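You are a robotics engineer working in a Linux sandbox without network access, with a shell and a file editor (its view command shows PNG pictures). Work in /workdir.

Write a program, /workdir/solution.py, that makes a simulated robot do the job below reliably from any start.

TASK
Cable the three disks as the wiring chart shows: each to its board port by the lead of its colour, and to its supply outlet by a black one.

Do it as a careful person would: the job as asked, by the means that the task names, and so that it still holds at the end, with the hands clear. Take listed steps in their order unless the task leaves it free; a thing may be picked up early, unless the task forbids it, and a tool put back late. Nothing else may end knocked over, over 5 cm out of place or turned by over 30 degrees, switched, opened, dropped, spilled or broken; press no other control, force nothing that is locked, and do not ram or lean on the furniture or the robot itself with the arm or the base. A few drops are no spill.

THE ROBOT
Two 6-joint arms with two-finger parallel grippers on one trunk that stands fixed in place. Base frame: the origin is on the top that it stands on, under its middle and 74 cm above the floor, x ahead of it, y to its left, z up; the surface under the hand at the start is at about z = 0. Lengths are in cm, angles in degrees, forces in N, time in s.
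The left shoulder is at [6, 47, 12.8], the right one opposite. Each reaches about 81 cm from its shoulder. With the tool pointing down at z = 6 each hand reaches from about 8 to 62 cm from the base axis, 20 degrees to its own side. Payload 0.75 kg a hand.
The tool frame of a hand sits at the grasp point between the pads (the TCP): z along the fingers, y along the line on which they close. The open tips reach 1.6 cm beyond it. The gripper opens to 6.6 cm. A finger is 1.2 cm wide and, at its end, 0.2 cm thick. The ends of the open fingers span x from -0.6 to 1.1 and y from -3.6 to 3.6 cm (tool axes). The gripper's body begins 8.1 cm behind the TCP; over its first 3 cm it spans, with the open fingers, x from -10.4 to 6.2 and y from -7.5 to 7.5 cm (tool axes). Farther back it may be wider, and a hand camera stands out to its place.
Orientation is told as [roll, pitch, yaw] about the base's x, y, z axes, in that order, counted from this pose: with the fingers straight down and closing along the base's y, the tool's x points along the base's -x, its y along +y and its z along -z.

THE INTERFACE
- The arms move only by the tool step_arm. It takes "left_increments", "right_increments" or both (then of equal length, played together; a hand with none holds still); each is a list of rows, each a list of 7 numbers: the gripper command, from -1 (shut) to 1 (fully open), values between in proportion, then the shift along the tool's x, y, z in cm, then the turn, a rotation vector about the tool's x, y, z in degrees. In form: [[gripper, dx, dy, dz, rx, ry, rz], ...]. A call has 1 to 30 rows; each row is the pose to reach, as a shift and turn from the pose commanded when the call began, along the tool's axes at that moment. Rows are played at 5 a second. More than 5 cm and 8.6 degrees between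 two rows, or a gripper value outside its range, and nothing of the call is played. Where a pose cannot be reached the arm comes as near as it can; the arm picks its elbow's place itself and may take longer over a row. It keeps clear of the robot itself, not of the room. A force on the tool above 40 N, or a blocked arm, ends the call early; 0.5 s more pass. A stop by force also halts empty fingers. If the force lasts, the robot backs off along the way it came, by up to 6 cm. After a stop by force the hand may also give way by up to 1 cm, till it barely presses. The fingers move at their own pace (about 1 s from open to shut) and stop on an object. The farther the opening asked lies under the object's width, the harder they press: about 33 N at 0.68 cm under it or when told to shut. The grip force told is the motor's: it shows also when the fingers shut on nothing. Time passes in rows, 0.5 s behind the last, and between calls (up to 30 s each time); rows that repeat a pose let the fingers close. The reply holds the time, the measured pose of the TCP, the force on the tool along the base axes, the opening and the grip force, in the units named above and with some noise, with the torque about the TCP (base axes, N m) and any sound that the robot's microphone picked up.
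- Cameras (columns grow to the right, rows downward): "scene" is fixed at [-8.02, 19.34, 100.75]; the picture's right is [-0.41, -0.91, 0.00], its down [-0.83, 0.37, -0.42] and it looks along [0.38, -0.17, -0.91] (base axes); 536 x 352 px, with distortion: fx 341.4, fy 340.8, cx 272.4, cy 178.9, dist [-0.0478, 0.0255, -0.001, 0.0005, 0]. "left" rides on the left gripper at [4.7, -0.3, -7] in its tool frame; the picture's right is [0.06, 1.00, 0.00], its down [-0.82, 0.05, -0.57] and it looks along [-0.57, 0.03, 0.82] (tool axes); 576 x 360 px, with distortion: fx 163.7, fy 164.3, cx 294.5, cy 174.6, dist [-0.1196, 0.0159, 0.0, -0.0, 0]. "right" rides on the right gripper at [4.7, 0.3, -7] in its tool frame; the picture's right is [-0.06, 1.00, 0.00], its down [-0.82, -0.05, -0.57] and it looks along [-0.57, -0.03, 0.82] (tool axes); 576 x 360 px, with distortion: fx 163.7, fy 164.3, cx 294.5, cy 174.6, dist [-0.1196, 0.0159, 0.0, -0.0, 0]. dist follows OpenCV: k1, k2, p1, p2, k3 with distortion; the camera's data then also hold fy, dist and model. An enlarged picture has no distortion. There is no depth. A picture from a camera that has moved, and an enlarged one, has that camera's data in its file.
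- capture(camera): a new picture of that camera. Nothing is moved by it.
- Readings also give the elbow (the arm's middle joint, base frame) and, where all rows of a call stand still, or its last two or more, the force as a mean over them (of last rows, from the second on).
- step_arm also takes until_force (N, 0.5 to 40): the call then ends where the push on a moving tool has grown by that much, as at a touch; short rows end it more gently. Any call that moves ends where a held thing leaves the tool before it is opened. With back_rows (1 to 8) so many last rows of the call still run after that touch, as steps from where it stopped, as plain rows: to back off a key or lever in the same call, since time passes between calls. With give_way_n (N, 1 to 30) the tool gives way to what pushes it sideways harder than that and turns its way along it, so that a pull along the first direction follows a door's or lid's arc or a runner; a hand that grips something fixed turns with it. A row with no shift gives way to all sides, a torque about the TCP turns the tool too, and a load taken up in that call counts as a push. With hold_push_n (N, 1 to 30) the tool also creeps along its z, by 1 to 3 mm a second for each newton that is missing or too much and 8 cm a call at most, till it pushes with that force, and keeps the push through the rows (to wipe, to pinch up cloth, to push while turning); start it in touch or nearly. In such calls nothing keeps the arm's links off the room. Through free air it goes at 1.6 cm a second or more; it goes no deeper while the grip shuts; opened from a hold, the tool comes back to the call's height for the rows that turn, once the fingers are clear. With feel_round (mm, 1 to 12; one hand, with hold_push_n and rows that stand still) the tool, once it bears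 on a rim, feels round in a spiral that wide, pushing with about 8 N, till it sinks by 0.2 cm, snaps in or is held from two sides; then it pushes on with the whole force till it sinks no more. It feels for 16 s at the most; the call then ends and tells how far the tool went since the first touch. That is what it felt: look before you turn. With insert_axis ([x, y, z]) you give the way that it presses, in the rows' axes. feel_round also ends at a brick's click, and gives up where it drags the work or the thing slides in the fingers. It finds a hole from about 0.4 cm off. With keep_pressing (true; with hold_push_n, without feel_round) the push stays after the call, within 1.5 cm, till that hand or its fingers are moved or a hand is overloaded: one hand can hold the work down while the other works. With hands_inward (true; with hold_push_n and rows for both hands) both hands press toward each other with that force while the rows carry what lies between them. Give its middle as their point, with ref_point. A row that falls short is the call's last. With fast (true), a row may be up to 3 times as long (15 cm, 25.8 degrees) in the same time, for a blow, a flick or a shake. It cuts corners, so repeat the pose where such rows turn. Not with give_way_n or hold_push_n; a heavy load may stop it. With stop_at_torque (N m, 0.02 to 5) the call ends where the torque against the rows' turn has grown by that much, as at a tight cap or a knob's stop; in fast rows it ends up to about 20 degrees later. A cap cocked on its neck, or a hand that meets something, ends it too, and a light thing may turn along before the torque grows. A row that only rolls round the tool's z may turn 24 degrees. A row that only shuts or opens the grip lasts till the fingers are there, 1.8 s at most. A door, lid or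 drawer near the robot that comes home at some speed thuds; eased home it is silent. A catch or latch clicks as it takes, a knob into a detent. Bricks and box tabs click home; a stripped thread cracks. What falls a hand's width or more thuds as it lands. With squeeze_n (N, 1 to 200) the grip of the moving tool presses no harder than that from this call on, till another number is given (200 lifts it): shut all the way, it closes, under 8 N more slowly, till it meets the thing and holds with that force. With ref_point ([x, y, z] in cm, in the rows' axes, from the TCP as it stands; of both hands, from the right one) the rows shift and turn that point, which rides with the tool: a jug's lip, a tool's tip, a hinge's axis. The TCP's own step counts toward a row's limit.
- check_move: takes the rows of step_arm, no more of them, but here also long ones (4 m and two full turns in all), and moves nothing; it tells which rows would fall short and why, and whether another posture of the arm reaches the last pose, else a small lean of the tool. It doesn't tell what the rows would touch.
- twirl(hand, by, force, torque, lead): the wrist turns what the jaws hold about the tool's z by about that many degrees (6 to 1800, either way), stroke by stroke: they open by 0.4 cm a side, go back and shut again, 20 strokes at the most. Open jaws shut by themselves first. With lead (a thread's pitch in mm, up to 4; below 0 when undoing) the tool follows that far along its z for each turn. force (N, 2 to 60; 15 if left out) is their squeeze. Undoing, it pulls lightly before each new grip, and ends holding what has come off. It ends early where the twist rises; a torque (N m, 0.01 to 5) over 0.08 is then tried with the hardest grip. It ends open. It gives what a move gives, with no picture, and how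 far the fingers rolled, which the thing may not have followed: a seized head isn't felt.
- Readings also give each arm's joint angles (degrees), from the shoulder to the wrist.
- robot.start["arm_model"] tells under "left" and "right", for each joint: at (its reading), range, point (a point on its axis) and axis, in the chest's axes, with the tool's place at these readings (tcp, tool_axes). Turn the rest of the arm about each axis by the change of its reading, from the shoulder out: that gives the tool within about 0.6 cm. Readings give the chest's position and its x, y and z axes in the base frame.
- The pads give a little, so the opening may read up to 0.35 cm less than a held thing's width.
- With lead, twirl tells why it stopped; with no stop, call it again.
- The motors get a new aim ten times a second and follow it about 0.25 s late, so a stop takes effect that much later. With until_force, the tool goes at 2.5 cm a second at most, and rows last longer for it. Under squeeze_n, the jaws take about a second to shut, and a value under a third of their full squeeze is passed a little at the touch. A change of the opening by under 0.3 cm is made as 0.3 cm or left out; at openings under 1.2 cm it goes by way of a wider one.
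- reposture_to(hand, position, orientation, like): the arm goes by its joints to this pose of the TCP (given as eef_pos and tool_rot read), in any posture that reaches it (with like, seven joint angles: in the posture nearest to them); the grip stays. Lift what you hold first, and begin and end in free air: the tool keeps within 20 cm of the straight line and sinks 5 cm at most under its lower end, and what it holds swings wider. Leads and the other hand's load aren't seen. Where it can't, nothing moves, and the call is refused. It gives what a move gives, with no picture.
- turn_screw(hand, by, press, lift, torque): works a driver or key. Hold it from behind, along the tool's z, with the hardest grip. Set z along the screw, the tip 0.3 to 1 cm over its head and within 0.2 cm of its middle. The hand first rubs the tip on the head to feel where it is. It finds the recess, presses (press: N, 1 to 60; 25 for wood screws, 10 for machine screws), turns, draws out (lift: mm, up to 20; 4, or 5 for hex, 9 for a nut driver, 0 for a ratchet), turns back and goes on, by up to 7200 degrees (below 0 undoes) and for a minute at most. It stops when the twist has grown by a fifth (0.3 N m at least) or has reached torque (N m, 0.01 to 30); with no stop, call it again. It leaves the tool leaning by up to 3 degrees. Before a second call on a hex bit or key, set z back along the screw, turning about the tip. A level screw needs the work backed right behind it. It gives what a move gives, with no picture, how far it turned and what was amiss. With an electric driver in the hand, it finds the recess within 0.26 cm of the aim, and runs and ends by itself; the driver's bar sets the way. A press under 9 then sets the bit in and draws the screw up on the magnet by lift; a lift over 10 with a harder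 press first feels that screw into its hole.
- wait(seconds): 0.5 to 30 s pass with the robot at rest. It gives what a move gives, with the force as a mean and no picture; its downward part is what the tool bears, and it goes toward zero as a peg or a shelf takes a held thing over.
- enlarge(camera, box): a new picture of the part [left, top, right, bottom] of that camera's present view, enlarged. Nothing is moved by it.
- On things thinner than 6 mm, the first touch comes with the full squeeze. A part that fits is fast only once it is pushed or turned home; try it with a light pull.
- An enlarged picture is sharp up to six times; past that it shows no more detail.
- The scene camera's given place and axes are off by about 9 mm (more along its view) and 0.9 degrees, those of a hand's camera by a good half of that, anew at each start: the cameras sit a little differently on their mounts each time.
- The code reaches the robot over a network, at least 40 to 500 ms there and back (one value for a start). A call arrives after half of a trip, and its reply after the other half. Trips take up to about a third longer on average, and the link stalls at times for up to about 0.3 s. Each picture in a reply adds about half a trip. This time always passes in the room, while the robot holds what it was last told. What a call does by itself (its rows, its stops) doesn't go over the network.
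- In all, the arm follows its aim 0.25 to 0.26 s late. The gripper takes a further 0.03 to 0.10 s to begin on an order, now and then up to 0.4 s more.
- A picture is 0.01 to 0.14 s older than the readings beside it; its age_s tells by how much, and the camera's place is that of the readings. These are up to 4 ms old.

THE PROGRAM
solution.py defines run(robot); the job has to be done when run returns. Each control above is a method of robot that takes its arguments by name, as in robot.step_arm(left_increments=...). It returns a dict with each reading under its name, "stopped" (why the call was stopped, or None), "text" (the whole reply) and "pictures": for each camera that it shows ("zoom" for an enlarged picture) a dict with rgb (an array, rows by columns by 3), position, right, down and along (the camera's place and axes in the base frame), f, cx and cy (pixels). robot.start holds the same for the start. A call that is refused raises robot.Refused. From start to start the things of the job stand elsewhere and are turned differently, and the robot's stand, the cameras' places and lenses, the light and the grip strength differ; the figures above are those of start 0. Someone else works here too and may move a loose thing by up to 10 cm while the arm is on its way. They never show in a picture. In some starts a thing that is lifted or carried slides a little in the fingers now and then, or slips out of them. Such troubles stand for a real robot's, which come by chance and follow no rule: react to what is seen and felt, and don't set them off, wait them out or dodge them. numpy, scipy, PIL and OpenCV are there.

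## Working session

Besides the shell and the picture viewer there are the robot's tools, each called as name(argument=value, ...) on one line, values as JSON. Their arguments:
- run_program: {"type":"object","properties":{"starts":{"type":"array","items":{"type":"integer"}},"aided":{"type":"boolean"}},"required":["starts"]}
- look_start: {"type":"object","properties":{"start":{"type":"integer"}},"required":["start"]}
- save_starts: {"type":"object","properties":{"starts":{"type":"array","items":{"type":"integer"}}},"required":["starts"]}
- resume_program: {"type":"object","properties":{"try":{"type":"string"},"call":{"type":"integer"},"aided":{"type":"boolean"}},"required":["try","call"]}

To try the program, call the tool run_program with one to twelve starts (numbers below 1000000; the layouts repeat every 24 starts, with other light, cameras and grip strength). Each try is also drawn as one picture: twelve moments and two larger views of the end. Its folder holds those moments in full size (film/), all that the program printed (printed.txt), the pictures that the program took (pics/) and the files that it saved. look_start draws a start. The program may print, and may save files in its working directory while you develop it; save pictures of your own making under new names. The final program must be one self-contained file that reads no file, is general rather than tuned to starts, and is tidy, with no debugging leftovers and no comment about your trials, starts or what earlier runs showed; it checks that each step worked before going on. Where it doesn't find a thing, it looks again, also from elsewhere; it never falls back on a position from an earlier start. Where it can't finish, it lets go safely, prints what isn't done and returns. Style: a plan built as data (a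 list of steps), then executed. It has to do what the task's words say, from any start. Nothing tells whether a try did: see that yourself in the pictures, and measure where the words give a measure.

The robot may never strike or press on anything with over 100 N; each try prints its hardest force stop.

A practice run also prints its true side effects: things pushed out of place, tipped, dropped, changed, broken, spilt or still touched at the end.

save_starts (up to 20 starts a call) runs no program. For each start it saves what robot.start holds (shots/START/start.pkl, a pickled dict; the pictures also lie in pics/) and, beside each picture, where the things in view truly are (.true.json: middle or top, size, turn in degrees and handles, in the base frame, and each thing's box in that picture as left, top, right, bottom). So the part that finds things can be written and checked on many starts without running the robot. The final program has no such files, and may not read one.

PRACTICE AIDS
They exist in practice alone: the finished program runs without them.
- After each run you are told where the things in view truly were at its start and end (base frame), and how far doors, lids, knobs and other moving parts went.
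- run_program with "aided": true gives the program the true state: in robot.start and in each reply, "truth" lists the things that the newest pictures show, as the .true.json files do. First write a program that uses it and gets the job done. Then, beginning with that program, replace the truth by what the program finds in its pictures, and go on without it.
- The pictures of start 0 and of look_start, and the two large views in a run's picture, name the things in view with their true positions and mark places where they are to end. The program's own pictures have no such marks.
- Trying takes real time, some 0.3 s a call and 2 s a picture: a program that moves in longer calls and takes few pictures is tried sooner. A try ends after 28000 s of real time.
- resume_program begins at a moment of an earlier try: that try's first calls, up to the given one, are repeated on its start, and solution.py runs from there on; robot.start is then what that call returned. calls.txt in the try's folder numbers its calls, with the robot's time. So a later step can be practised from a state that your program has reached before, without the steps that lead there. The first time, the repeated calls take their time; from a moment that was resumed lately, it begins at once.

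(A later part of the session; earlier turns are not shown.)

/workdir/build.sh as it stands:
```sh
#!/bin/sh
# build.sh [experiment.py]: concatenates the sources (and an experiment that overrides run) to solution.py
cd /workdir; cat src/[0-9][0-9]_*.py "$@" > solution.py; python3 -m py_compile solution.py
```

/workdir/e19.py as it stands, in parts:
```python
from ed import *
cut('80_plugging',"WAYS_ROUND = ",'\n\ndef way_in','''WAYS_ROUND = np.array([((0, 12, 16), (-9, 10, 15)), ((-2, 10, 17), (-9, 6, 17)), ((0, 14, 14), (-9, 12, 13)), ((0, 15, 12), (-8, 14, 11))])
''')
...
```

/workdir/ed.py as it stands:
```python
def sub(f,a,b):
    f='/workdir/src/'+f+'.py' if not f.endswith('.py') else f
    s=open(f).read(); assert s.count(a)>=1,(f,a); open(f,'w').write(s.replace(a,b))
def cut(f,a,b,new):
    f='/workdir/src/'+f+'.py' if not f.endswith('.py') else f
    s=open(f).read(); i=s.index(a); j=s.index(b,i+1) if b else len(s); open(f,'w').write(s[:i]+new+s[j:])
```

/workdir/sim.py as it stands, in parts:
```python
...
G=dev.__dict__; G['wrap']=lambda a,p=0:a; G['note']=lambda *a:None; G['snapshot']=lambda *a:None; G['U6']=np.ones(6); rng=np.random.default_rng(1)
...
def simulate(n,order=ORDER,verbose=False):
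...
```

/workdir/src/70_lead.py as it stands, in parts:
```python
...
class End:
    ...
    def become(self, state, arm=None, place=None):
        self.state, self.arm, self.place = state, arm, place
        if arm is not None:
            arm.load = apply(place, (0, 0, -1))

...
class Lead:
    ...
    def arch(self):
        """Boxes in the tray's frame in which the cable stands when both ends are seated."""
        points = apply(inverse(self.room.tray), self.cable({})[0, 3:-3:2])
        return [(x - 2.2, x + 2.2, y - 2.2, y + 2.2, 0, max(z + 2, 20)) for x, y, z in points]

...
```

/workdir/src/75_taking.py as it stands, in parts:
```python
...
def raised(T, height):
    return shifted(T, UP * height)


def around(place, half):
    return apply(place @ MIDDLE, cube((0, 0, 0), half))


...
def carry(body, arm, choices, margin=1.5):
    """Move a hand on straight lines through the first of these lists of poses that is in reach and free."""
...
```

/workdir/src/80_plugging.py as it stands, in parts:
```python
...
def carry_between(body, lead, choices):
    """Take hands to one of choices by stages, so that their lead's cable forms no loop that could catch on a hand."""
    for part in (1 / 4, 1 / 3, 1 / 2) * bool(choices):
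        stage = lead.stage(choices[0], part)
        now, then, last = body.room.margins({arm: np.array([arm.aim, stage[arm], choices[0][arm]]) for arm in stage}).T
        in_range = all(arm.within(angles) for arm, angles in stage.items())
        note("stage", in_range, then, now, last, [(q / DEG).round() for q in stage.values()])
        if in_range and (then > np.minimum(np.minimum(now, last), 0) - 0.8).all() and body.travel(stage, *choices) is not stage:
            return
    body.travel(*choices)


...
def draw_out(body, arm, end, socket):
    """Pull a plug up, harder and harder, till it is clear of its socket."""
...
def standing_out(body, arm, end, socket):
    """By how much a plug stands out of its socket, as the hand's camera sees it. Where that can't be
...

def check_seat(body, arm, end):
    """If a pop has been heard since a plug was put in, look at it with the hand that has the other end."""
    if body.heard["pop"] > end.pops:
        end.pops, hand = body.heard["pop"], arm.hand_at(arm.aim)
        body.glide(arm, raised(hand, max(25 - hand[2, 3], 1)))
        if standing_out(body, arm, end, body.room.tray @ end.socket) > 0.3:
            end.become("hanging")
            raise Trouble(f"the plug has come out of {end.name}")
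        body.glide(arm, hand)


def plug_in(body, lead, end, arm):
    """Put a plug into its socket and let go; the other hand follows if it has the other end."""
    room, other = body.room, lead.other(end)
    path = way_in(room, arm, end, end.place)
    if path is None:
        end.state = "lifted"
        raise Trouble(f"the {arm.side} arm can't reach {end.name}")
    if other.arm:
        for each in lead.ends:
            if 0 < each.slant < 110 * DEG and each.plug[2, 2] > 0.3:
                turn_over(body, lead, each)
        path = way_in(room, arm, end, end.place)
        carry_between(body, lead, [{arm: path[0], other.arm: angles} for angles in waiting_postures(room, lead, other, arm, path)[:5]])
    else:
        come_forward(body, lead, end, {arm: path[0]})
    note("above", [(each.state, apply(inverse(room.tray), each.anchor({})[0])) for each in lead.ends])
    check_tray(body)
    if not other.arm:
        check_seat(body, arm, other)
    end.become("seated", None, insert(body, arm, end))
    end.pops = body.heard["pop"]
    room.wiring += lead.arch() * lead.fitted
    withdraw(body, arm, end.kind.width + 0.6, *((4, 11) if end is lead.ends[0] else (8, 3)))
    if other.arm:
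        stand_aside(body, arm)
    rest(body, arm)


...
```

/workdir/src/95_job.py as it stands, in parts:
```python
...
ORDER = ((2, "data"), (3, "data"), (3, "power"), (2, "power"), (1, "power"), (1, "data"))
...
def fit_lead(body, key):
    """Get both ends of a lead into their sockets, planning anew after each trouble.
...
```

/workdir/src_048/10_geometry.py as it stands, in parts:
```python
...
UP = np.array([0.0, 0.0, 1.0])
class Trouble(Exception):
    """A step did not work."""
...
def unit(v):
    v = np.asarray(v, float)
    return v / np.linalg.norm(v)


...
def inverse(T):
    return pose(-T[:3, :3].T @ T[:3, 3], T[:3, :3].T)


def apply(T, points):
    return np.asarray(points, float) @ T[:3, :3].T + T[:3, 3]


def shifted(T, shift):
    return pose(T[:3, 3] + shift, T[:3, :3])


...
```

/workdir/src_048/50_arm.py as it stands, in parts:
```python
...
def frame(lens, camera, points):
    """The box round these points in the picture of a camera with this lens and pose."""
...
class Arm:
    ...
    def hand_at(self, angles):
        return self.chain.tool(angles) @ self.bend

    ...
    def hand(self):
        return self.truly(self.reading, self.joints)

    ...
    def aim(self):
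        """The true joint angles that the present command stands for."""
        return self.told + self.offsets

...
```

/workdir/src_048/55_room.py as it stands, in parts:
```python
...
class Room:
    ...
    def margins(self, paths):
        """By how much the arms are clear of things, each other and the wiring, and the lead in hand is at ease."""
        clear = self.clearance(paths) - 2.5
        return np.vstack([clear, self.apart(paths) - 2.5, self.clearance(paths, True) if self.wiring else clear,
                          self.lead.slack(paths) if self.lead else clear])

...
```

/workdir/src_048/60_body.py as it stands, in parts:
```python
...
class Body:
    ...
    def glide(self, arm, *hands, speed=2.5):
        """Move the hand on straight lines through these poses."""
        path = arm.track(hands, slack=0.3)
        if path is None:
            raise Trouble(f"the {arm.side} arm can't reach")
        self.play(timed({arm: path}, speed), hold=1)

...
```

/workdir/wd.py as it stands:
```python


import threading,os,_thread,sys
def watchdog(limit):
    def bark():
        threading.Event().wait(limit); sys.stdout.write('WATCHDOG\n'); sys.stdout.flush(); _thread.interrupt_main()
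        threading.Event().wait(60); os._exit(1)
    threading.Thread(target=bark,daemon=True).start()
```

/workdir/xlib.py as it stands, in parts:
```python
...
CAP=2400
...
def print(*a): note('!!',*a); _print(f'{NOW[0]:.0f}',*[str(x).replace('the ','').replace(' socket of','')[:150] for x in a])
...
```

```bash
cd /workdir && python3 - <<'E'
from ed import *
sub('80_plugging',"np.minimum(np.minimum(now, last), 0) - 0.8).all()","np.minimum(np.minimum(now, last), 0) - 1.6 / len(stage)).all()")
E
cat > x16.py <<'E'


_insert=insert; _check_seat=check_seat; ONCE=[1,1]
def mode(body): return int(abs(body.robot.start['left_eef_pos'][0])*100)%2
def insert(body,arm,end):
    socket=_insert(body,arm,end)
    if ONCE[0] and mode(body):
        ONCE[0]=0; print('FORCED POP'); draw_out(body,arm,end,socket)
        body.glide(arm,shifted(arm.hand_at(arm.aim),body.room.tray[:3,:3]@(-3,0,3)))
    return socket
def check_seat(body,arm,end):
    if ONCE[1]: ONCE[1]=0; end.pops=-1; print('CHECK SEAT',mode(body))
    _check_seat(body,arm,end)
def trials(body):
    key=ORDER[5] if int(abs(body.robot.start['left_eef_pos'][1])*100)%3 else ORDER[4]
    for k in ORDER[:ORDER.index(key)]:
        for e in body.leads[k].ends: e.become('seated',None,body.room.tray@e.socket)
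    fit_lead(body,key); print(key,body.leads[key].fitted)
    raise Enough
JOB=[(survey,),(trials,)]; CAP=560
E
./build.sh wd.py xlib.py x16.py
```

```text
(no output)
```

run_program(starts=[603,619,613,601,604,608], aided=true)

```text
start 603: the program ran to its end; ended at 351 s after 137 calls; force stops 0; side effects: none; picture: runs/049_start603/film.png
truly, at the start (base frame, cm): red data lead middle [17.9, 26.1, 0.2]; red data plug middle [17.3, 16.6, 0.4], turned 101.0 degrees; red data plug middle [22.0, 17.5, 0.4], turned 101.0 degrees; black power lead middle [17.2, -26.4, 0.3]; black power plug middle [12.6, -18.0, 0.4], turned -76.0 degrees; black power plug middle [17.3, -16.9, 0.6], turned -76.0 degrees; yellow data lead middle [35.6, 22.7, 0.2]; yellow data plug middle [32.1, 14.1, 0.4], turned 84.0 degrees; yellow data plug middle [36.8, 13.1, 0.4], turned 75.0 degrees; black power lead middle [33.0, -37.0, 0.3]; black power plug middle [31.2, -27.6, 0.4], turned -94.0 degrees; black power plug middle [36.0, -27.9, 0.6], turned -94.0 degrees; blue data lead middle [40.9, 27.7, 0.2]; blue data plug middle [38.6, 18.4, 0.4], turned 91.0 degrees; blue data plug middle [43.4, 18.5, 0.4], turned 91.0 degrees; black power lead middle [44.2, -42.3, 0.3]
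truly, at the end (base frame, cm): red data lead middle [17.9, 26.1, 0.2]; red data plug middle [17.3, 16.6, 0.4], turned 101.0 degrees; red data plug middle [22.0, 17.5, 0.4], turned 101.0 degrees; black power lead middle [17.2, -26.4, 0.3]; black power plug middle [12.6, -18.0, 0.4], turned -76.0 degrees; black power plug middle [17.3, -16.9, 0.6], turned -76.0 degrees; yellow data lead middle [35.6, 22.7, 0.2]; yellow data plug middle [32.1, 14.1, 0.4], turned 84.0 degrees; yellow data plug middle [36.8, 13.1, 0.4], turned 75.0 degrees; black power lead middle [35.9, -5.6, 18.6]; black power plug middle [41.7, 1.4, 12.8], turned 177.0 degrees; black power plug middle [30.2, -11.7, 8.8], turned -2.0 degrees; blue data lead middle [40.9, 27.7, 0.2]; blue data plug middle [38.6, 18.4, 0.4], turned 91.0 degrees; blue data plug middle [43.4, 18.5, 0.4], turned 91.0 degrees; black power lead middle [44.1, -42.3, 0.3]
307 CHECK SEAT 0
350 (1, 'power') True
350 ENOUGH
350 END t=350 real=411 cpu=14 {'snap': 2}

start 619: the program ran to its end; ended at 281 s after 134 calls; force stops 0; side effects: none; picture: runs/049_start619/film.png
truly, at the start (base frame, cm): red data lead middle [12.7, 19.4, 0.2]; red data plug middle [9.1, 10.6, 0.4], turned 82.0 degrees; red data plug middle [13.8, 10.0, 0.4], turned 82.0 degrees; black power lead middle [8.6, -28.8, 0.3]; black power plug middle [8.8, -19.3, 0.4], turned -105.0 degrees; black power plug middle [13.4, -20.6, 0.6], turned -105.0 degrees; yellow data lead middle [28.9, 28.1, 0.2]; yellow data plug middle [30.5, 18.7, 0.4], turned 114.0 degrees; yellow data plug middle [34.9, 20.6, 0.4], turned 114.0 degrees; black power lead middle [31.0, -39.6, 0.3]; black power plug middle [29.5, -30.2, 0.4], turned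 -96.0 degrees; black power plug middle [34.3, -30.7, 0.6], turned -96.0 degrees; blue data lead middle [41.9, 28.4, 0.2]; blue data plug middle [38.8, 19.3, 0.4], turned 91.0 degrees; blue data plug middle [43.6, 19.4, 0.4], turned 80.0 degrees; black power lead middle [43.0, -41.2, 0.3]
truly, at the end (base frame, cm): red data lead middle [35.1, 8.4, 13.2]; red data plug middle [31.1, 6.7, 3.4], turned 178.0 degrees; red data plug middle [40.0, 6.1, 12.8], turned -2.0 degrees; black power lead middle [8.6, -28.8, 0.3]; black power plug middle [8.8, -19.3, 0.4], turned -105.0 degrees; black power plug middle [13.4, -20.6, 0.6], turned -105.0 degrees; yellow data lead middle [28.9, 28.1, 0.2]; yellow data plug middle [30.5, 18.7, 0.4], turned 114.0 degrees; yellow data plug middle [34.9, 20.6, 0.4], turned 114.0 degrees; black power lead middle [31.0, -39.6, 0.3]; black power plug middle [29.5, -30.2, 0.4], turned -96.0 degrees; black power plug middle [34.3, -30.7, 0.6], turned -96.0 degrees; blue data lead middle [41.9, 28.4, 0.2]; blue data plug middle [38.8, 19.3, 0.4], turned 91.0 degrees; blue data plug middle [43.6, 19.4, 0.4], turned 80.0 degrees; black power lead middle [43.0, -41.2, 0.3]
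242 CHECK SEAT 0
242 red lead from data disk 1 to board port 1: right arm can't reach
280 (1, 'data') True
280 ENOUGH
280 END t=280 real=339 cpu=13 {'snap': 2}

start 613: the program ran to its end; ended at 308 s after 142 calls; force stops 0; side effects: none; picture: runs/049_start613/film.png
truly, at the start (base frame, cm): red data lead middle [16.0, 26.3, 0.2]; red data plug middle [19.2, 17.4, 0.4], turned 125.0 degrees; red data plug middle [23.2, 20.1, 0.4], turned 125.0 degrees; black power lead middle [25.8, -38.6, 0.3]; black power plug middle [18.9, -32.0, 0.4], turned -57.0 degrees; black power plug middle [23.0, -29.4, 0.6], turned -61.0 degrees; yellow data lead middle [32.3, 28.7, 0.2]; yellow data plug middle [30.7, 19.2, 0.4], turned 102.0 degrees; yellow data plug middle [35.3, 20.6, 0.4], turned 83.0 degrees; black power lead middle [33.8, -40.0, 0.3]; black power plug middle [31.1, -30.8, 0.4], turned -90.0 degrees; black power plug middle [35.9, -30.8, 0.6], turned -89.0 degrees; blue data lead middle [46.2, 25.0, 0.2]; blue data plug middle [41.4, 16.8, 0.4], turned 74.0 degrees; blue data plug middle [46.0, 15.5, 0.4], turned 74.0 degrees; black power lead middle [46.6, -39.1, 0.3]
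truly, at the end (base frame, cm): red data lead middle [36.8, 5.3, 16.0]; red data plug middle [42.9, 4.9, 12.8], turned -10.0 degrees; red data plug middle [34.2, 6.7, 3.4], turned 171.0 degrees; black power lead middle [25.8, -38.6, 0.3]; black power plug middle [18.9, -32.0, 0.4], turned -57.0 degrees; black power plug middle [23.0, -29.4, 0.6], turned -61.0 degrees; yellow data lead middle [32.3, 28.7, 0.2]; yellow data plug middle [30.7, 19.2, 0.4], turned 102.0 degrees; yellow data plug middle [35.3, 20.6, 0.4], turned 83.0 degrees; black power lead middle [33.8, -40.0, 0.3]; black power plug middle [31.1, -30.8, 0.4], turned -90.0 degrees; black power plug middle [35.9, -30.8, 0.6], turned -89.0 degrees; blue data lead middle [46.2, 25.0, 0.2]; blue data plug middle [41.4, 16.8, 0.4], turned 74.0 degrees; blue data plug middle [46.0, 15.5, 0.4], turned 74.0 degrees; black power lead middle [46.6, -39.1, 0.3]
264 CHECK SEAT 0
264 red lead from data disk 1 to board port 1: right arm can't reach
307 (1, 'data') True
307 ENOUGH
307 END t=307 real=387 cpu=18 {'snap': 2}

start 601: the program ran to its end; ended at 390 s after 159 calls; force stops 0; side effects: none; picture: runs/049_start601/film.png
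truly, at the start (base frame, cm): red data lead middle [25.0, 29.5, 0.2]; red data plug middle [24.0, 21.3, 0.4], turned 113.0 degrees; red data plug middle [28.8, 21.1, 0.4], turned 89.0 degrees; black power lead middle [23.6, -38.5, 0.3]; black power plug middle [17.2, -31.5, 0.4], turned -62.0 degrees; black power plug middle [21.4, -29.2, 0.6], turned -62.0 degrees; yellow data lead middle [33.6, 28.6, 0.3]; yellow data plug middle [33.8, 19.2, 0.4], turned 101.0 degrees; yellow data plug middle [38.4, 20.6, 0.4], turned 84.0 degrees; black power lead middle [32.4, -36.9, 0.3]; black power plug middle [30.0, -27.5, 0.4], turned -90.0 degrees; black power plug middle [34.8, -27.7, 0.6], turned -92.0 degrees; blue data lead middle [39.3, 23.2, 0.2]; blue data plug middle [38.6, 13.7, 0.4], turned 100.0 degrees; blue data plug middle [43.3, 14.6, 0.4], turned 101.0 degrees; black power lead middle [40.3, -41.8, 0.3]
truly, at the end (base frame, cm): red data lead middle [25.0, 29.5, 0.2]; red data plug middle [24.0, 21.3, 0.4], turned 113.0 degrees; red data plug middle [28.8, 21.1, 0.4], turned 89.0 degrees; black power lead middle [23.6, -38.5, 0.3]; black power plug middle [17.2, -31.5, 0.4], turned -45.0 degrees; black power plug middle [21.3, -29.2, 0.6], turned -67.0 degrees; yellow data lead middle [33.6, 28.6, 0.3]; yellow data plug middle [33.8, 19.2, 0.4], turned 101.0 degrees; yellow data plug middle [38.4, 20.6, 0.4], turned 84.0 degrees; black power lead middle [34.0, -3.7, 18.4]; black power plug middle [40.5, 2.6, 12.8], turned 178.0 degrees; black power plug middle [29.2, -10.7, 8.8], turned -1.0 degrees; blue data lead middle [39.3, 23.2, 0.2]; blue data plug middle [38.6, 13.7, 0.4], turned 100.0 degrees; blue data plug middle [43.3, 14.6, 0.4],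 turned 101.0 degrees; black power lead middle [40.3, -41.8, 0.3]
329 CHECK SEAT 0
390 (1, 'power') True
390 ENOUGH
390 END t=390 real=462 cpu=21 {'snap': 2}

start 604: the program ran to its end; ended at 313 s after 155 calls; force stops 0; side effects: none; picture: runs/049_start604/film.png
truly, at the start (base frame, cm): red data lead middle [21.3, 17.5, 0.2]; red data plug middle [18.1, 8.6, 0.4], turned 85.0 degrees; red data plug middle [22.8, 8.1, 0.4], turned 85.0 degrees; black power lead middle [18.0, -24.4, 0.3]; black power plug middle [13.1, -16.3, 0.4], turned -73.0 degrees; black power plug middle [17.7, -14.9, 0.6], turned -73.0 degrees; yellow data lead middle [31.2, 34.0, 0.2]; yellow data plug middle [28.3, 24.9, 0.4], turned 93.0 degrees; yellow data plug middle [32.9, 26.1, 0.4], turned 73.0 degrees; black power lead middle [30.5, -33.7, 0.3]; black power plug middle [30.4, -24.2, 0.4], turned -104.0 degrees; black power plug middle [35.1, -25.3, 0.6], turned -104.0 degrees; blue data lead middle [48.8, 31.4, 0.2]; blue data plug middle [45.1, 22.6, 0.4], turned 82.0 degrees; blue data plug middle [49.9, 22.0, 0.4], turned 82.0 degrees; black power lead middle [45.8, -30.7, 0.3]
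truly, at the end (base frame, cm): red data lead middle [21.3, 17.5, 0.2]; red data plug middle [18.1, 8.6, 0.4], turned 85.0 degrees; red data plug middle [22.8, 8.1, 0.4], turned 85.0 degrees; black power lead middle [18.0, -24.4, 0.3]; black power plug middle [13.1, -16.3, 0.4], turned -73.0 degrees; black power plug middle [17.7, -14.9, 0.6], turned -73.0 degrees; yellow data lead middle [31.2, 34.0, 0.2]; yellow data plug middle [28.3, 24.9, 0.4], turned 93.0 degrees; yellow data plug middle [32.9, 26.1, 0.4], turned 73.0 degrees; black power lead middle [30.1, -33.5, 0.3]; black power plug middle [30.3, -24.2, 0.4], turned -103.0 degrees; black power plug middle [32.5, -24.8, 0.6], turned -98.0 degrees; blue data lead middle [48.8, 31.4, 0.2]; blue data plug middle [45.1, 22.6, 0.4], turned 82.0 degrees; blue data plug middle [49.9, 22.0, 0.4], turned 82.0 degrees; black power lead middle [39.5, 3.2, 18.5]
223 FORCED POP
230 black lead from power disk 1 to supply outlet 1: plug doesn't come out of power disk 1
280 CHECK SEAT 1
313 (1, 'power') True
313 ENOUGH
313 END t=313 real=396 cpu=15 {'snap': 3}

start 608: the program ran to its end; ended at 332 s after 137 calls; force stops 0; side effects: none; picture: runs/049_start608/film.png
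truly, at the start (base frame, cm): red data lead middle [15.0, 24.7, 0.2]; red data plug middle [16.6, 15.3, 0.4], turned 114.0 degrees; red data plug middle [21.0, 17.3, 0.4], turned 114.0 degrees; black power lead middle [21.8, -39.5, 0.3]; black power plug middle [18.9, -30.4, 0.4], turned -87.0 degrees; black power plug middle [23.7, -30.2, 0.6], turned -87.0 degrees; yellow data lead middle [32.3, 27.1, 0.2]; yellow data plug middle [31.2, 17.6, 0.4], turned 98.0 degrees; yellow data plug middle [35.9, 18.3, 0.4], turned 98.0 degrees; black power lead middle [35.3, -36.0, 0.3]; black power plug middle [31.4, -27.5, 0.4], turned 104.0 degrees; black power plug middle [36.0, -26.4, 0.6], turned 71.0 degrees; blue data lead middle [57.7, 19.0, 0.2]; blue data plug middle [51.0, 12.2, 0.4], turned 60.0 degrees; blue data plug middle [55.2, 9.9, 0.4], turned 60.0 degrees; black power lead middle [43.1, -42.8, 0.3]
truly, at the end (base frame, cm): red data lead middle [32.3, 8.0, 11.9]; red data plug middle [35.7, 6.5, 12.8], turned 0.0 degrees; red data plug middle [26.8, 6.7, 3.4], turned -178.0 degrees; black power lead middle [21.8, -39.5, 0.3]; black power plug middle [18.9, -30.4, 0.4], turned -87.0 degrees; black power plug middle [23.7, -30.2, 0.6], turned -87.0 degrees; yellow data lead middle [32.3, 27.1, 0.2]; yellow data plug middle [31.2, 17.6, 0.4], turned 98.0 degrees; yellow data plug middle [35.9, 18.3, 0.4], turned 98.0 degrees; black power lead middle [35.3, -36.0, 0.3]; black power plug middle [31.4, -27.5, 0.4], turned 104.0 degrees; black power plug middle [36.0, -26.4, 0.6], turned 71.0 degrees; blue data lead middle [57.7, 19.0, 0.2]; blue data plug middle [51.0, 12.2, 0.4], turned 60.0 degrees; blue data plug middle [55.2, 9.9, 0.4], turned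 60.0 degrees; black power lead middle [43.1, -42.8, 0.3]
281 CHECK SEAT 0
281 red lead from data disk 1 to board port 1: right arm can't reach
331 (1, 'data') True
331 ENOUGH
331 END t=331 real=396 cpu=13 {'snap': 2}
```

```bash
cd /workdir && for s in 603 619 613 601 604 608; do echo == $s; grep -E "over|stage|stands out|above|!!" runs/049_start$s/notes.txt | tail -12 | cut -c1-200; done; grep -n "def watch" -A16 src/65_survey.py; ls runs/049_start619
```

```text
== 603
248/92/33 stage True [ 6.27 12.98  1.11  9.    3.5  10.5   8.29 14.43] [ 3.28 12.12  1.52  9.    5.04  8.96  8.1  11.57] [ 5.43 12.75  0.74  9.    1.9  12.1   9.23 11.72] [array([  62.,   20.,   82., 
253/94/33 above [('held', array([ 8.89,  9.1 , 30.25])), ('held', array([12.89, -8.9 , 25.25]))]
298/114/35 over [  3.99 -18.16   7.93] [  3.99 -18.16   7.93] [ 19.44  10.85  89.7   51.09  68.58 -85.78]
298/115/35 stage True [ 6.37 48.18 -2.85  9.    1.46 12.54  7.79] [ 5.43 50.63  0.74  9.    0.78 13.22 10.76] [10.03 35.7   0.69  9.    1.28 12.72  9.32] [array([ 28.,  -6., 117.,  71.,  33., -86.])]
298/115/35 stage True [ 6.61 47.46 -2.24  9.    1.63 12.37  7.12] [ 5.43 50.63  0.74  9.    0.78 13.22 10.76] [10.03 35.7   0.69  9.    1.28 12.72  9.32] [array([ 34., -10., 122.,  77.,  21., -86.])]
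298/115/35 stage True [ 7.02 44.21 -2.5   9.    1.79 12.21  7.16] [ 5.43 50.63  0.74  9.    0.78 13.22 10.76] [10.03 35.7   0.69  9.    1.28 12.72  9.32] [array([ 54., -12., 126.,  90., -20., -87.])]
307/116/35 above [('seated', array([ 8.9 ,  9.26, 17.31])), ('held', array([-2.05, -4.51, 26.22]))]
307/117/35 !! CHECK SEAT 0
309/119/36 stands out 0.82 0.89 [ 0.4  -0.02  0.07] [-0.3  -0.02  0.25 -0.27 -0.14 -0.29] [ 0.05 -0.06 -0.12]
350/137/38 !! (1, 'power') True
350/137/38 !! ENOUGH
350/137/38 !! END t=350 real=411 cpu=14 {'snap': 2}
== 619
202/87/32 above [('held', array([ 8.89, 12.3 , 30.24])), ('held', array([12.89, -2.7 , 29.24]))]
234/105/34 over [  4.04 -15.07  11.93] [ -9. -10.  15.] [61.77 -2.5  93.18 -8.09 40.15 10.62]
234/106/34 stage True [ 9.95 30.95  3.38  9.    3.59 10.41  8.44] [10.16 34.41  4.22  9.    0.85 13.15  5.93] [ 6.19 19.09  0.94  9.   11.45  2.55 12.92] [array([ 69.,   6.,  84., -18.,  51.,  29.])]
236/107/34 stage True [ 9.52 26.24  1.95  9.    6.28  7.72 10.5 ] [ 9.95 30.95  3.38  9.    3.59 10.41  8.44] [ 6.19 19.09  0.94  9.   11.45  2.55 12.92] [array([ 74.,  17.,  74., -29.,  62.,  47.])]
238/108/34 stage True [ 8.77 21.97  0.24  9.    8.91  5.09 11.95] [ 9.52 26.24  1.95  9.    6.28  7.72 10.5 ] [ 6.19 19.09  0.94  9.   11.45  2.55 12.92] [array([ 78.,  29.,  61., -39.,  73.,  65.])]
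242/110/34 above [('seated', array([ 8.85, 12.37, 17.32])), ('held', array([ 0. , 12.7, 20.9]))]
242/111/34 !! CHECK SEAT 0
242/111/34 !! the red lead from the data socket of disk 1 to board port 1: the right arm can't reach
252/119/35 above [('seated', array([ 8.85, 12.37, 17.32])), ('held', array([-0.  , 12.7 , 20.91]))]
280/134/37 !! (1, 'data') True
280/134/37 !! ENOUGH
280/134/37 !! END t=280 real=339 cpu=13 {'snap': 2}
== 613
224/92/34 above [('held', array([ 8.89, 12.3 , 30.24])), ('held', array([12.89, -2.7 , 29.24]))]
256/109/36 over [  4.01 -15.07  11.83] [ -9. -10.  15.] [60.3  -1.65 92.8  -6.44 39.1   8.39]
256/110/36 stage True [ 9.94 30.44  3.05  9.    3.68 10.32 10.97] [10.14 34.24  4.31  9.    0.85 13.15  5.88] [ 4.02 21.74  0.9   9.   11.33  2.67  9.03] [array([ 68.,   6.,  87., -17.,  51.,  29.])]
258/111/36 stage True [ 9.38 25.44  2.61  9.    6.38  7.62 13.9 ] [ 9.94 30.44  3.05  9.    3.68 10.32 10.97] [ 4.02 21.74  0.9   9.   11.33  2.67  9.03] [array([ 75.,  19.,  77., -29.,  62.,  50.])]
259/112/36 stage True [ 6.12 22.69  1.39  9.    8.93  5.07 11.02] [ 9.38 25.44  2.61  9.    6.38  7.62 13.9 ] [ 4.02 21.74  0.9   9.   11.33  2.67  9.03] [array([ 77.,  36.,  62., -40.,  73.,  70.])]
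264/114/36 above [('seated', array([ 8.88, 12.37, 17.42])), ('held', array([ 0.  , 12.7 , 13.61]))]
264/115/36 !! CHECK SEAT 0
264/115/36 !! the red lead from the data socket of disk 1 to board port 1: the right arm can't reach
274/123/37 above [('seated', array([ 8.88, 12.37, 17.42])), ('held', array([ 0.  , 12.7 , 13.61]))]
307/142/39 !! (1, 'data') True
307/142/39 !! ENOUGH
307/142/39 !! END t=307 real=387 cpu=18 {'snap': 2}
== 601
269/101/36 stage True [ 8.78  7.34  2.52  9.    6.13  7.87  7.09 12.99] [ 6.26  8.99  1.61  9.    6.77  7.23  6.91 10.02] [ 9.06  5.57  1.01  9.    5.44  8.56  7.76 10.6 ] [array([  68.,   14.,   85.,
274/103/36 above [('held', array([ 8.89,  9.1 , 30.25])), ('held', array([12.89, -5.9 , 29.24]))]
318/123/38 over [  4.01 -15.14  11.83] [  4.01 -15.14  11.83] [ 36.16  -1.03  97.44  24.16  37.85 -31.99]
318/124/38 stage True [ 9.56 44.08 -1.4   9.    1.67 12.33  5.05] [ 9.82 44.65  1.01  9.    1.37 12.63  8.09] [10.01 35.12  0.67  9.    1.35 12.65  9.49] [array([ 39.,  -8., 113.,  49.,  20., -45.])]
322/125/38 stage True [ 9.42 41.63 -0.99  9.    1.83 12.17  3.33] [ 9.56 44.08 -1.4   9.    1.67 12.33  5.05] [10.01 35.12  0.67  9.    1.35 12.65  9.49] [array([ 57., -11., 124.,  75., -20., -58.])]
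324/126/38 stage True [ 9.35 38.68 -1.62  9.    1.77 12.23  5.03] [ 9.42 41.63 -0.99  9.    1.83 12.17  3.33] [10.01 35.12  0.67  9.    1.35 12.65  9.49] [array([ 73.,  -7., 118., 100., -48., -70.])]
329/128/38 above [('seated', array([ 8.88,  9.24, 17.41])), ('held', array([-2.05, -4.51, 26.21]))]
329/129/38 !! CHECK SEAT 0
332/131/39 stands out 0.77 0.93 [ 0.4  -0.02  0.07] [-0.26  0.03  0.27 -0.4  -0.55 -0.68] [ 0.03 -0.03 -0.17]
390/159/43 !! (1, 'power') True
390/159/43 !! ENOUGH
390/159/43 !! END t=390 real=462 cpu=21 {'snap': 2}
== 604
237/111/35 stage True [ 7.83  3.84  1.19  9.    6.75  7.25  5.31 11.76] [ 5.02  5.56 -0.67  9.    5.3   8.7   4.16 10.43] [ 9.25  2.37  3.04  9.    8.19  5.81  6.49 11.71] [array([  58.,   17.,   77.,
239/113/35 above [('held', array([ 8.89,  9.1 , 30.25])), ('held', array([12.89, -2.9 , 32.24]))]
272/130/37 over [  3.81 -11.92  14.87] [  3.81 -11.92  14.87] [ 42.18  21.58  60.08  12.54  50.09 -16.56]
272/131/37 stage True [ 9.49 33.16  1.75  9.    1.58 12.42  5.6 ] [ 9.25 34.75  4.23  9.    1.57 12.43  4.13] [ 9.39 27.34  0.6   9.    1.38 12.62  9.43] [array([48., 17., 64., -2., 57.,  8.])]
274/132/37 stage True [ 9.6  31.26  0.38  9.    1.57 12.43  7.48] [ 9.49 33.16  1.75  9.    1.58 12.42  5.6 ] [ 9.39 27.34  0.6   9.    1.38 12.62  9.43] [array([ 56.,  15.,  68., -17.,  64.,  32.])]
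276/133/37 stage True [ 9.58 29.3   0.08  9.    1.51 12.49  8.92] [ 9.6  31.26  0.38  9.    1.57 12.43  7.48] [ 9.39 27.34  0.6   9.    1.38 12.62  9.43] [array([ 64.,  15.,  71., -31.,  70.,  56.])]
280/135/37 above [('seated', array([ 9.08,  9.02, 17.38])), ('held', array([-2.05, -4.51, 26.21]))]
280/136/37 !! CHECK SEAT 1
282/138/38 stands out 0.89 0.89 [0.4  0.03 0.08] [ 0.   -0.07  0.06  1.36  1.03  2.1 ] [-0.24 -0.11 -0.14]
313/155/40 !! (1, 'power') True
313/155/40 !! ENOUGH
313/155/40 !! END t=313 real=396 cpu=15 {'snap': 3}
== 608
235/86/31 above [('held', array([ 8.89, 12.3 , 30.25])), ('held', array([12.89, -2.7 , 29.25]))]
274/105/33 over [  3.91 -15.09  11.89] [ -9. -10.  15.] [ 80.36   4.98  83.98 -45.55  68.54  68.97]
274/106/33 stage True [ 9.68 27.89  3.11  9.    3.53 10.47  7.1 ] [ 9.97 30.91  4.22  9.    0.85 13.15  5.57] [ 6.19 20.3   0.97  9.   11.34  2.66 12.86] [array([ 84.,  13.,  78., -47.,  73.,  74.])]
276/107/33 stage True [ 9.23 25.07  1.52  9.    6.17  7.83  8.81] [ 9.68 27.89  3.11  9.    3.53 10.47  7.1 ] [ 6.19 20.3   0.97  9.   11.34  2.66 12.86] [array([ 85.,  22.,  71., -48.,  77.,  78.])]
278/108/33 stage True [ 8.63 22.47  0.26  9.    8.77  5.23 10.7 ] [ 9.23 25.07  1.52  9.    6.17  7.83  8.81] [ 6.19 20.3   0.97  9.   11.34  2.66 12.86] [array([ 85.,  31.,  62., -49.,  80.,  83.])]
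281/110/33 above [('seated', array([ 8.98, 12.39, 17.35])), ('held', array([-0. , 12.7, 20.9]))]
281/111/33 !! CHECK SEAT 0
281/111/33 !! the red lead from the data socket of disk 1 to board port 1: the right arm can't reach
293/119/34 above [('seated', array([ 8.98, 12.39, 17.35])), ('held', array([-0. , 12.7, 20.9]))]
331/137/36 !! (1, 'data') True
331/137/36 !! ENOUGH
331/137/36 !! END t=331 real=396 cpu=13 {'snap': 2}
16:def watch(body, arm, target, azimuth, pitch, distance, turns=(0, -20, 20, -45, 45, -75, 75)):
17-    """Bring the camera to about this view of a target. Tells whether there is such a view."""
18-    hands = (arm.watching(target, azimuth + turn * DEG, pitch + tilt * DEG, distance * stretch)
19-             for stretch in (1, 1.2, 0.85, 1.45) for tilt in (0, -12, 12, -25, 25) for turn in turns)
20-    angles = body.free_posture(arm, hands, 1.0)
21-    if angles is not None:
22-        body.travel({arm: angles})
23-    return angles is not None
24-
25-
26-def sight_tray(body, arm, picture):
27-    """Find the tray in a picture and use that to correct the arm's model. Tells whether it did."""
28-    room, share = body.room, 0.0
29-    if any(sighting[0] is arm for sighting in body.sightings):
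30-        tray, share = refit_tray(picture, room.tray, 1.0, 2 * DEG)
31-    if share < 0.55:
32-        tray, share = find_tray(picture, picture.on_level(picture.size / 2, 4)[:2])
calls.txt
film
film.png
log.pkl
notes.txt
pics
printed.txt
snap_0146_pick.jpg
snap_0176_take.jpg
snap_0231_plug_in.jpg
snap_0234_plug_in.jpg
snap_0242_plug_in.jpg
snap_0280_plug_in.jpg
solution.py
```

```bash
cd /workdir && python3 - <<'E'
import glob,cv2,numpy as np
rows=[]
for s in (619,613,608,601):
    fs=sorted(glob.glob(f'runs/049_start{s}/snap_*plug_in.jpg'))[-4:]
    ims=[cv2.resize(cv2.imread(f),(480,316)) for f in fs]
    while len(ims)<4: ims.append(ims[0]*0)
    rows.append(np.hstack(ims))
cv2.imwrite('v/m49.png',np.vstack(rows))
E
cat sim.py | head -80
```

```text
import dev
from dev import *
import traceback
G=dev.__dict__; G['wrap']=lambda a,p=0:a; G['note']=lambda *a:None; G['snapshot']=lambda *a:None; G['U6']=np.ones(6); rng=np.random.default_rng(1)
class Pic:
    e={}
    def __init__(s,c): s.camera=c
ROWS=[0]; SING=[0]
def play(self,paths,hold=0,strain=None):
    ROWS[0]+=len(next(iter(paths.values()))); SING[0]+=np.any([np.abs(np.array(r)[:,4])<STRAIGHT_WRIST for r in paths.values()],axis=0).sum()
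    for arm,rows in paths.items():
        arm.told=arm.joints=rows[-1]-arm.offsets; arm.reading=arm.command=arm.chain.tool(arm.told)
        if arm.opening>0: arm.width=arm.opening
def grip(self,arm,opening,**o): arm.opening=opening; arm.width=opening or 1.48
Body.play=play; Body.grip=grip; Body.wait=lambda s,t:None; Body.look=Body.peer=lambda s,arm,*a,**k:Pic(arm.hand@arm.mount); Body.get_in_step=lambda s,a:setattr(a,"in_step",True); G["check_tray"]=lambda *a:0; G['check_grip']=lambda *a:None
G['check_hold']=lambda b,e:None
G['refit_plug']=lambda p,c,k,g,s,e:(g,0.9)
HID={}
def hanging(pics,colour,kind,guess,reach):
    end=[e for e in BODY.room.lead.ends if e.state=='hanging'][0]; holder=BODY.room.lead.other(end).arm; key=id(end.place)
    if key not in HID: HID[key]=(end.place,inverse(holder.hand)@pose(rng.normal(0,1.5,3))@end.place@motion(np.r_[0,0,0,rng.normal(0,8,2)*DEG,rng.normal(0,20)*DEG]))
    return 0.7,holder.hand@HID[key][1]
G['hanging_plug']=hanging
G['sight_socket']=lambda body,arm,end,plug: body.room.tray@end.socket
G['push']=lambda b,a,e,s,spot:set_down(b,a,e,s) or True
G['standing_out']=lambda *a:0.0
_way=Room.way
def way(self,goals):
    t=time.time(); r=_way(self,goals)
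    if DBG and (r is None or time.time()-t>3):
        paths={a:np.linspace(a.aim,q,9) for a,q in goals.items()}
        print('   way',r is not None,round(time.time()-t,1),[(a.side,(a.aim/DEG).round(),(q/DEG).round()) for a,q in goals.items()]); print(self.margins(paths).round(1))
    return r
Room.way=way; DBG=len(sys.argv)>2 and sys.argv[2]=='d'
def layout(n):
    f='layouts.pkl'; D=pickle.load(open(f,'rb')) if glob.glob(f) else {}
    return D[n]
def simulate(n,order=ORDER,verbose=False):
    global BODY
    tray,chart,plugs=layout(n); body=BODY=Body(FakeRobot(n)); room=body.room; room.tray,room.chart=tray,chart
    body.plugs=[Sighting(s,c,{'data':DATA,'wide':WIDE,'thick':THICK}[k],T,0) for s,c,k,T in plugs]
    PL=list(body.plugs)
    for arm in body.arms: play(body,{arm:REST[None]})
    leads=leads_for(room,{1:('red',1,1),2:('yellow',2,2),3:('blue',3,3)}); t0=time.time(); ROWS[0]=SING[0]=0; out=[]
    for k in order:
        lead=room.lead=leads[k]; body.plugs=[p for p in PL if p.colour==lead.colour]; s=f'{lead.colour[:3]}{k[0]}:'
        try:
            for step in plan_lead(body,lead):
                s+=f' {step.action.__name__[:4]}-{step.arm.side[0]}{lead.ends.index(step.end)}'; t=time.time()
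                if step.action is pick: near=sorted((o for o in PL if o.colour==lead.colour),key=lambda o:gap(o.place,step.details[0].place)[0])[:2]; PL=[o for o in PL if not any(o is k for k in near)]
                step.action(body,lead,step.end,step.arm,*step.details)
                if time.time()-t>4: s+=f'[{time.time()-t:.0f}s]'
        except Trouble as e:
            s+=f' !!{e} @'+'/'.join(f.name for f in traceback.extract_tb(e.__traceback__)[1:])
            for arm in body.arms: arm.opening=OPEN; arm.load=np.zeros(3); play(body,{arm:REST[None]})
        out.append(s)
    print(n,tray[:2,3],f'{time.time()-t0:.0f}s rows',ROWS[0],'singular',SING[0]); print('   '+'\n   '.join(s for s in out if verbose or '!!' in s or '[' in s))
if __name__=='__main__':
    for n in eval(sys.argv[1]): simulate(n,verbose=len(sys.argv)>2)
```

View /workdir/v/m49.png

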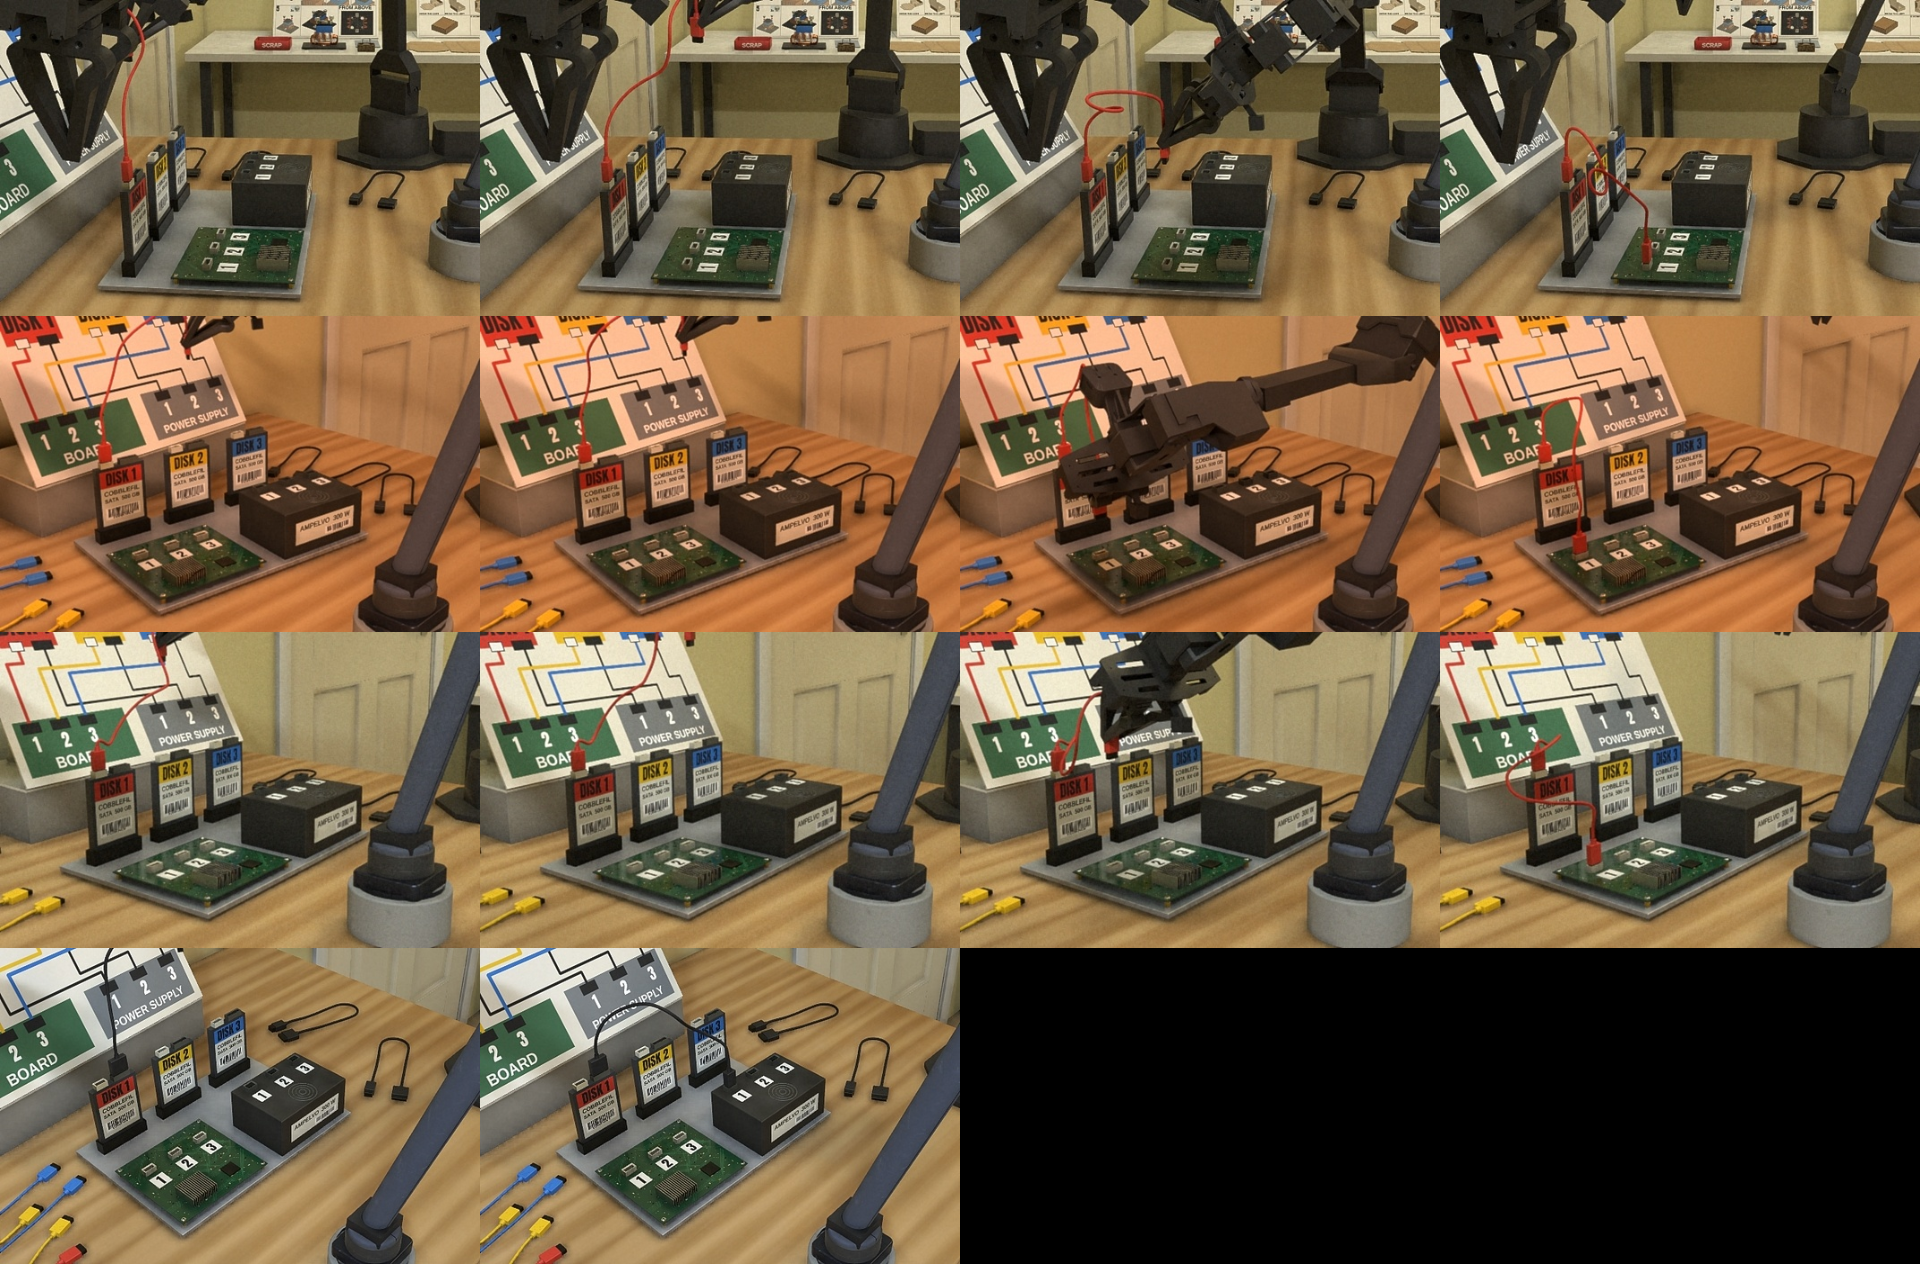

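```bash
cd /workdir && export OMP_NUM_THREADS=1 && python3 - <<'E'
from ed import *
cut('80_plugging','def check_seat','def plug_in','''def check_seat(body, arm, end):
    """If a pop has been heard since a plug was put in, look at it from above with the hand that has the other end."""
    if body.heard["pop"] > end.pops:
        end.pops, hand = body.heard["pop"], arm.hand_at(arm.aim)
        inward = unit((arm.chain.shoulder - hand[:3, 3]) * (1, 1, 0))
        carry(body, arm, ([raised(hand, 2), shifted(hand, inward * shift + UP * (height - hand[2, 3]))]
                          for height in (25, 21) for shift in (0, 3, 6, 9) if height > hand[2, 3] + 2))
        if standing_out(body, arm, end, body.room.tray @ end.socket) > 0.3:
            end.become("hanging")
            raise Trouble(f"the plug has come out of {end.name}")
        body.glide(arm, hand)


''')
E
cat > t84.py <<'E'
from sim import *
_cs=check_seat
def so(body,arm,end,socket):
    cam=arm.hand@arm.mount; e=apply(inverse(socket),cam[:3,3]); l=apply(inverse(cam),socket[:3,3])
    try: b=np.round(frame(arm.lens,cam,around(socket,(0.6,3.2,3.2))))
    except Trouble as t: b=str(t)
    print('  ',end.colour[:3],end.name[-1],arm.side[0],'z',round(Z[0]),arm.hand[2,3].round(),'eye',e.round(),'box',b,body.room.margins({arm:arm.aim[None]}).T.round(1),flush=True); return 0
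Z=[0]
def cs(body,arm,end):
    end.pops=-1; Z[0]=arm.hand[2,3]; _cs(body,arm,end)
G['check_seat']=cs; G['standing_out']=so
import sim
_lf=leads_for
def lf(room,w):
    L=_lf(room,w)
    for k in ORDER[:ORDER.index(KEYS[0])]:
        for e in L[k].ends: e.become('seated',None,room.tray@e.socket)
        room.wiring+=L[k].arch()
    return L
sim.leads_for=lf; KEYS=ORDER[int(sys.argv[2]):]
for n in eval(sys.argv[1]): simulate(n,KEYS)
E
(timeout 50 python3 t84.py "(3,13,19,8,1,5,10,22)" 5 > s1.txt 2>&1 &) ; timeout 50 python3 t84.py "(4,)" 0 > s2.txt 2>&1; sleep 3; cat s1.txt s2.txt
```

```text
   red 1 r z 18 25.0 eye [ 19.  -2. -15.] box [264.  54. 360. 114.] [[ 8.4 21.1  2.7  9.   6.1  7.9  6.8]]
3 [32.22 -7.33] 3s rows 516 singular 7
   
   red 1 r z 11 11.0 eye [18.  1. -1.] box [244. 167. 344. 229.] [[ 4.  21.5  0.9  9.  11.4  2.6  9.4]]
13 [32.33 -5.79] 7s rows 469 singular 9
   red1: pick-l0 take-r1 plug-l0[5s] plug-r1
   red 1 r z 18 25.0 eye [ 19.  -2. -15.] box [264.  54. 360. 114.] [[ 8.2 19.9  2.7  9.   6.1  7.9  6.8]]
19 [31.63 -5.72] 3s rows 496 singular 0
   
   red 1 r z 18 25.0 eye [ 19.  -2. -15.] box [264.  53. 360. 113.] [[ 8.5 21.6  2.7  9.   6.1  7.9  6.8]]
8 [27.61 -5.87] 4s rows 510 singular 17
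   
   red 1 r z 18 25.0 eye [ 19.  -2. -15.] box [264.  54. 360. 114.] [[ 8.4 20.5  2.7  9.   6.1  7.9  6.8]]
   yel 2 l z 18 25.0 eye [ 18.   6. -15.] box [195.  49. 291. 109.] [[ 9.8 32.5  9.8  9.   5.8  8.2  6.9]]
   blu 3 l z 18 25.0 eye [ 18.  12. -15.] box [150.  48. 246. 108.] [[ 9.4 28.   2.   9.   2.5 11.5  7.8]]
   bla 3 r z 24 24.0 eye [ 20.  -1. -13.] box [258.  67. 354. 127.] [[10.  36.7  7.8  9.   6.8  7.2  8.2]]
   bla 1 r z 23 23.0 eye [ 20. -13. -13.] box [345.  66. 441. 126.] [[ 9.4 27.8  3.3  9.   1.4 12.6  9.3]]
   red 1 l z 18 25.0 eye [ 18.   0. -15.] box [244.  50. 340. 110.] [[10.  37.   3.8  9.   7.3  6.7  6.1]]
4 [36.78  0.38] 18s rows 3463 singular 22
   bla2: pick-r1 take-l0 !!the left arm can't get at the hanging plug @take/find_in_reach
```

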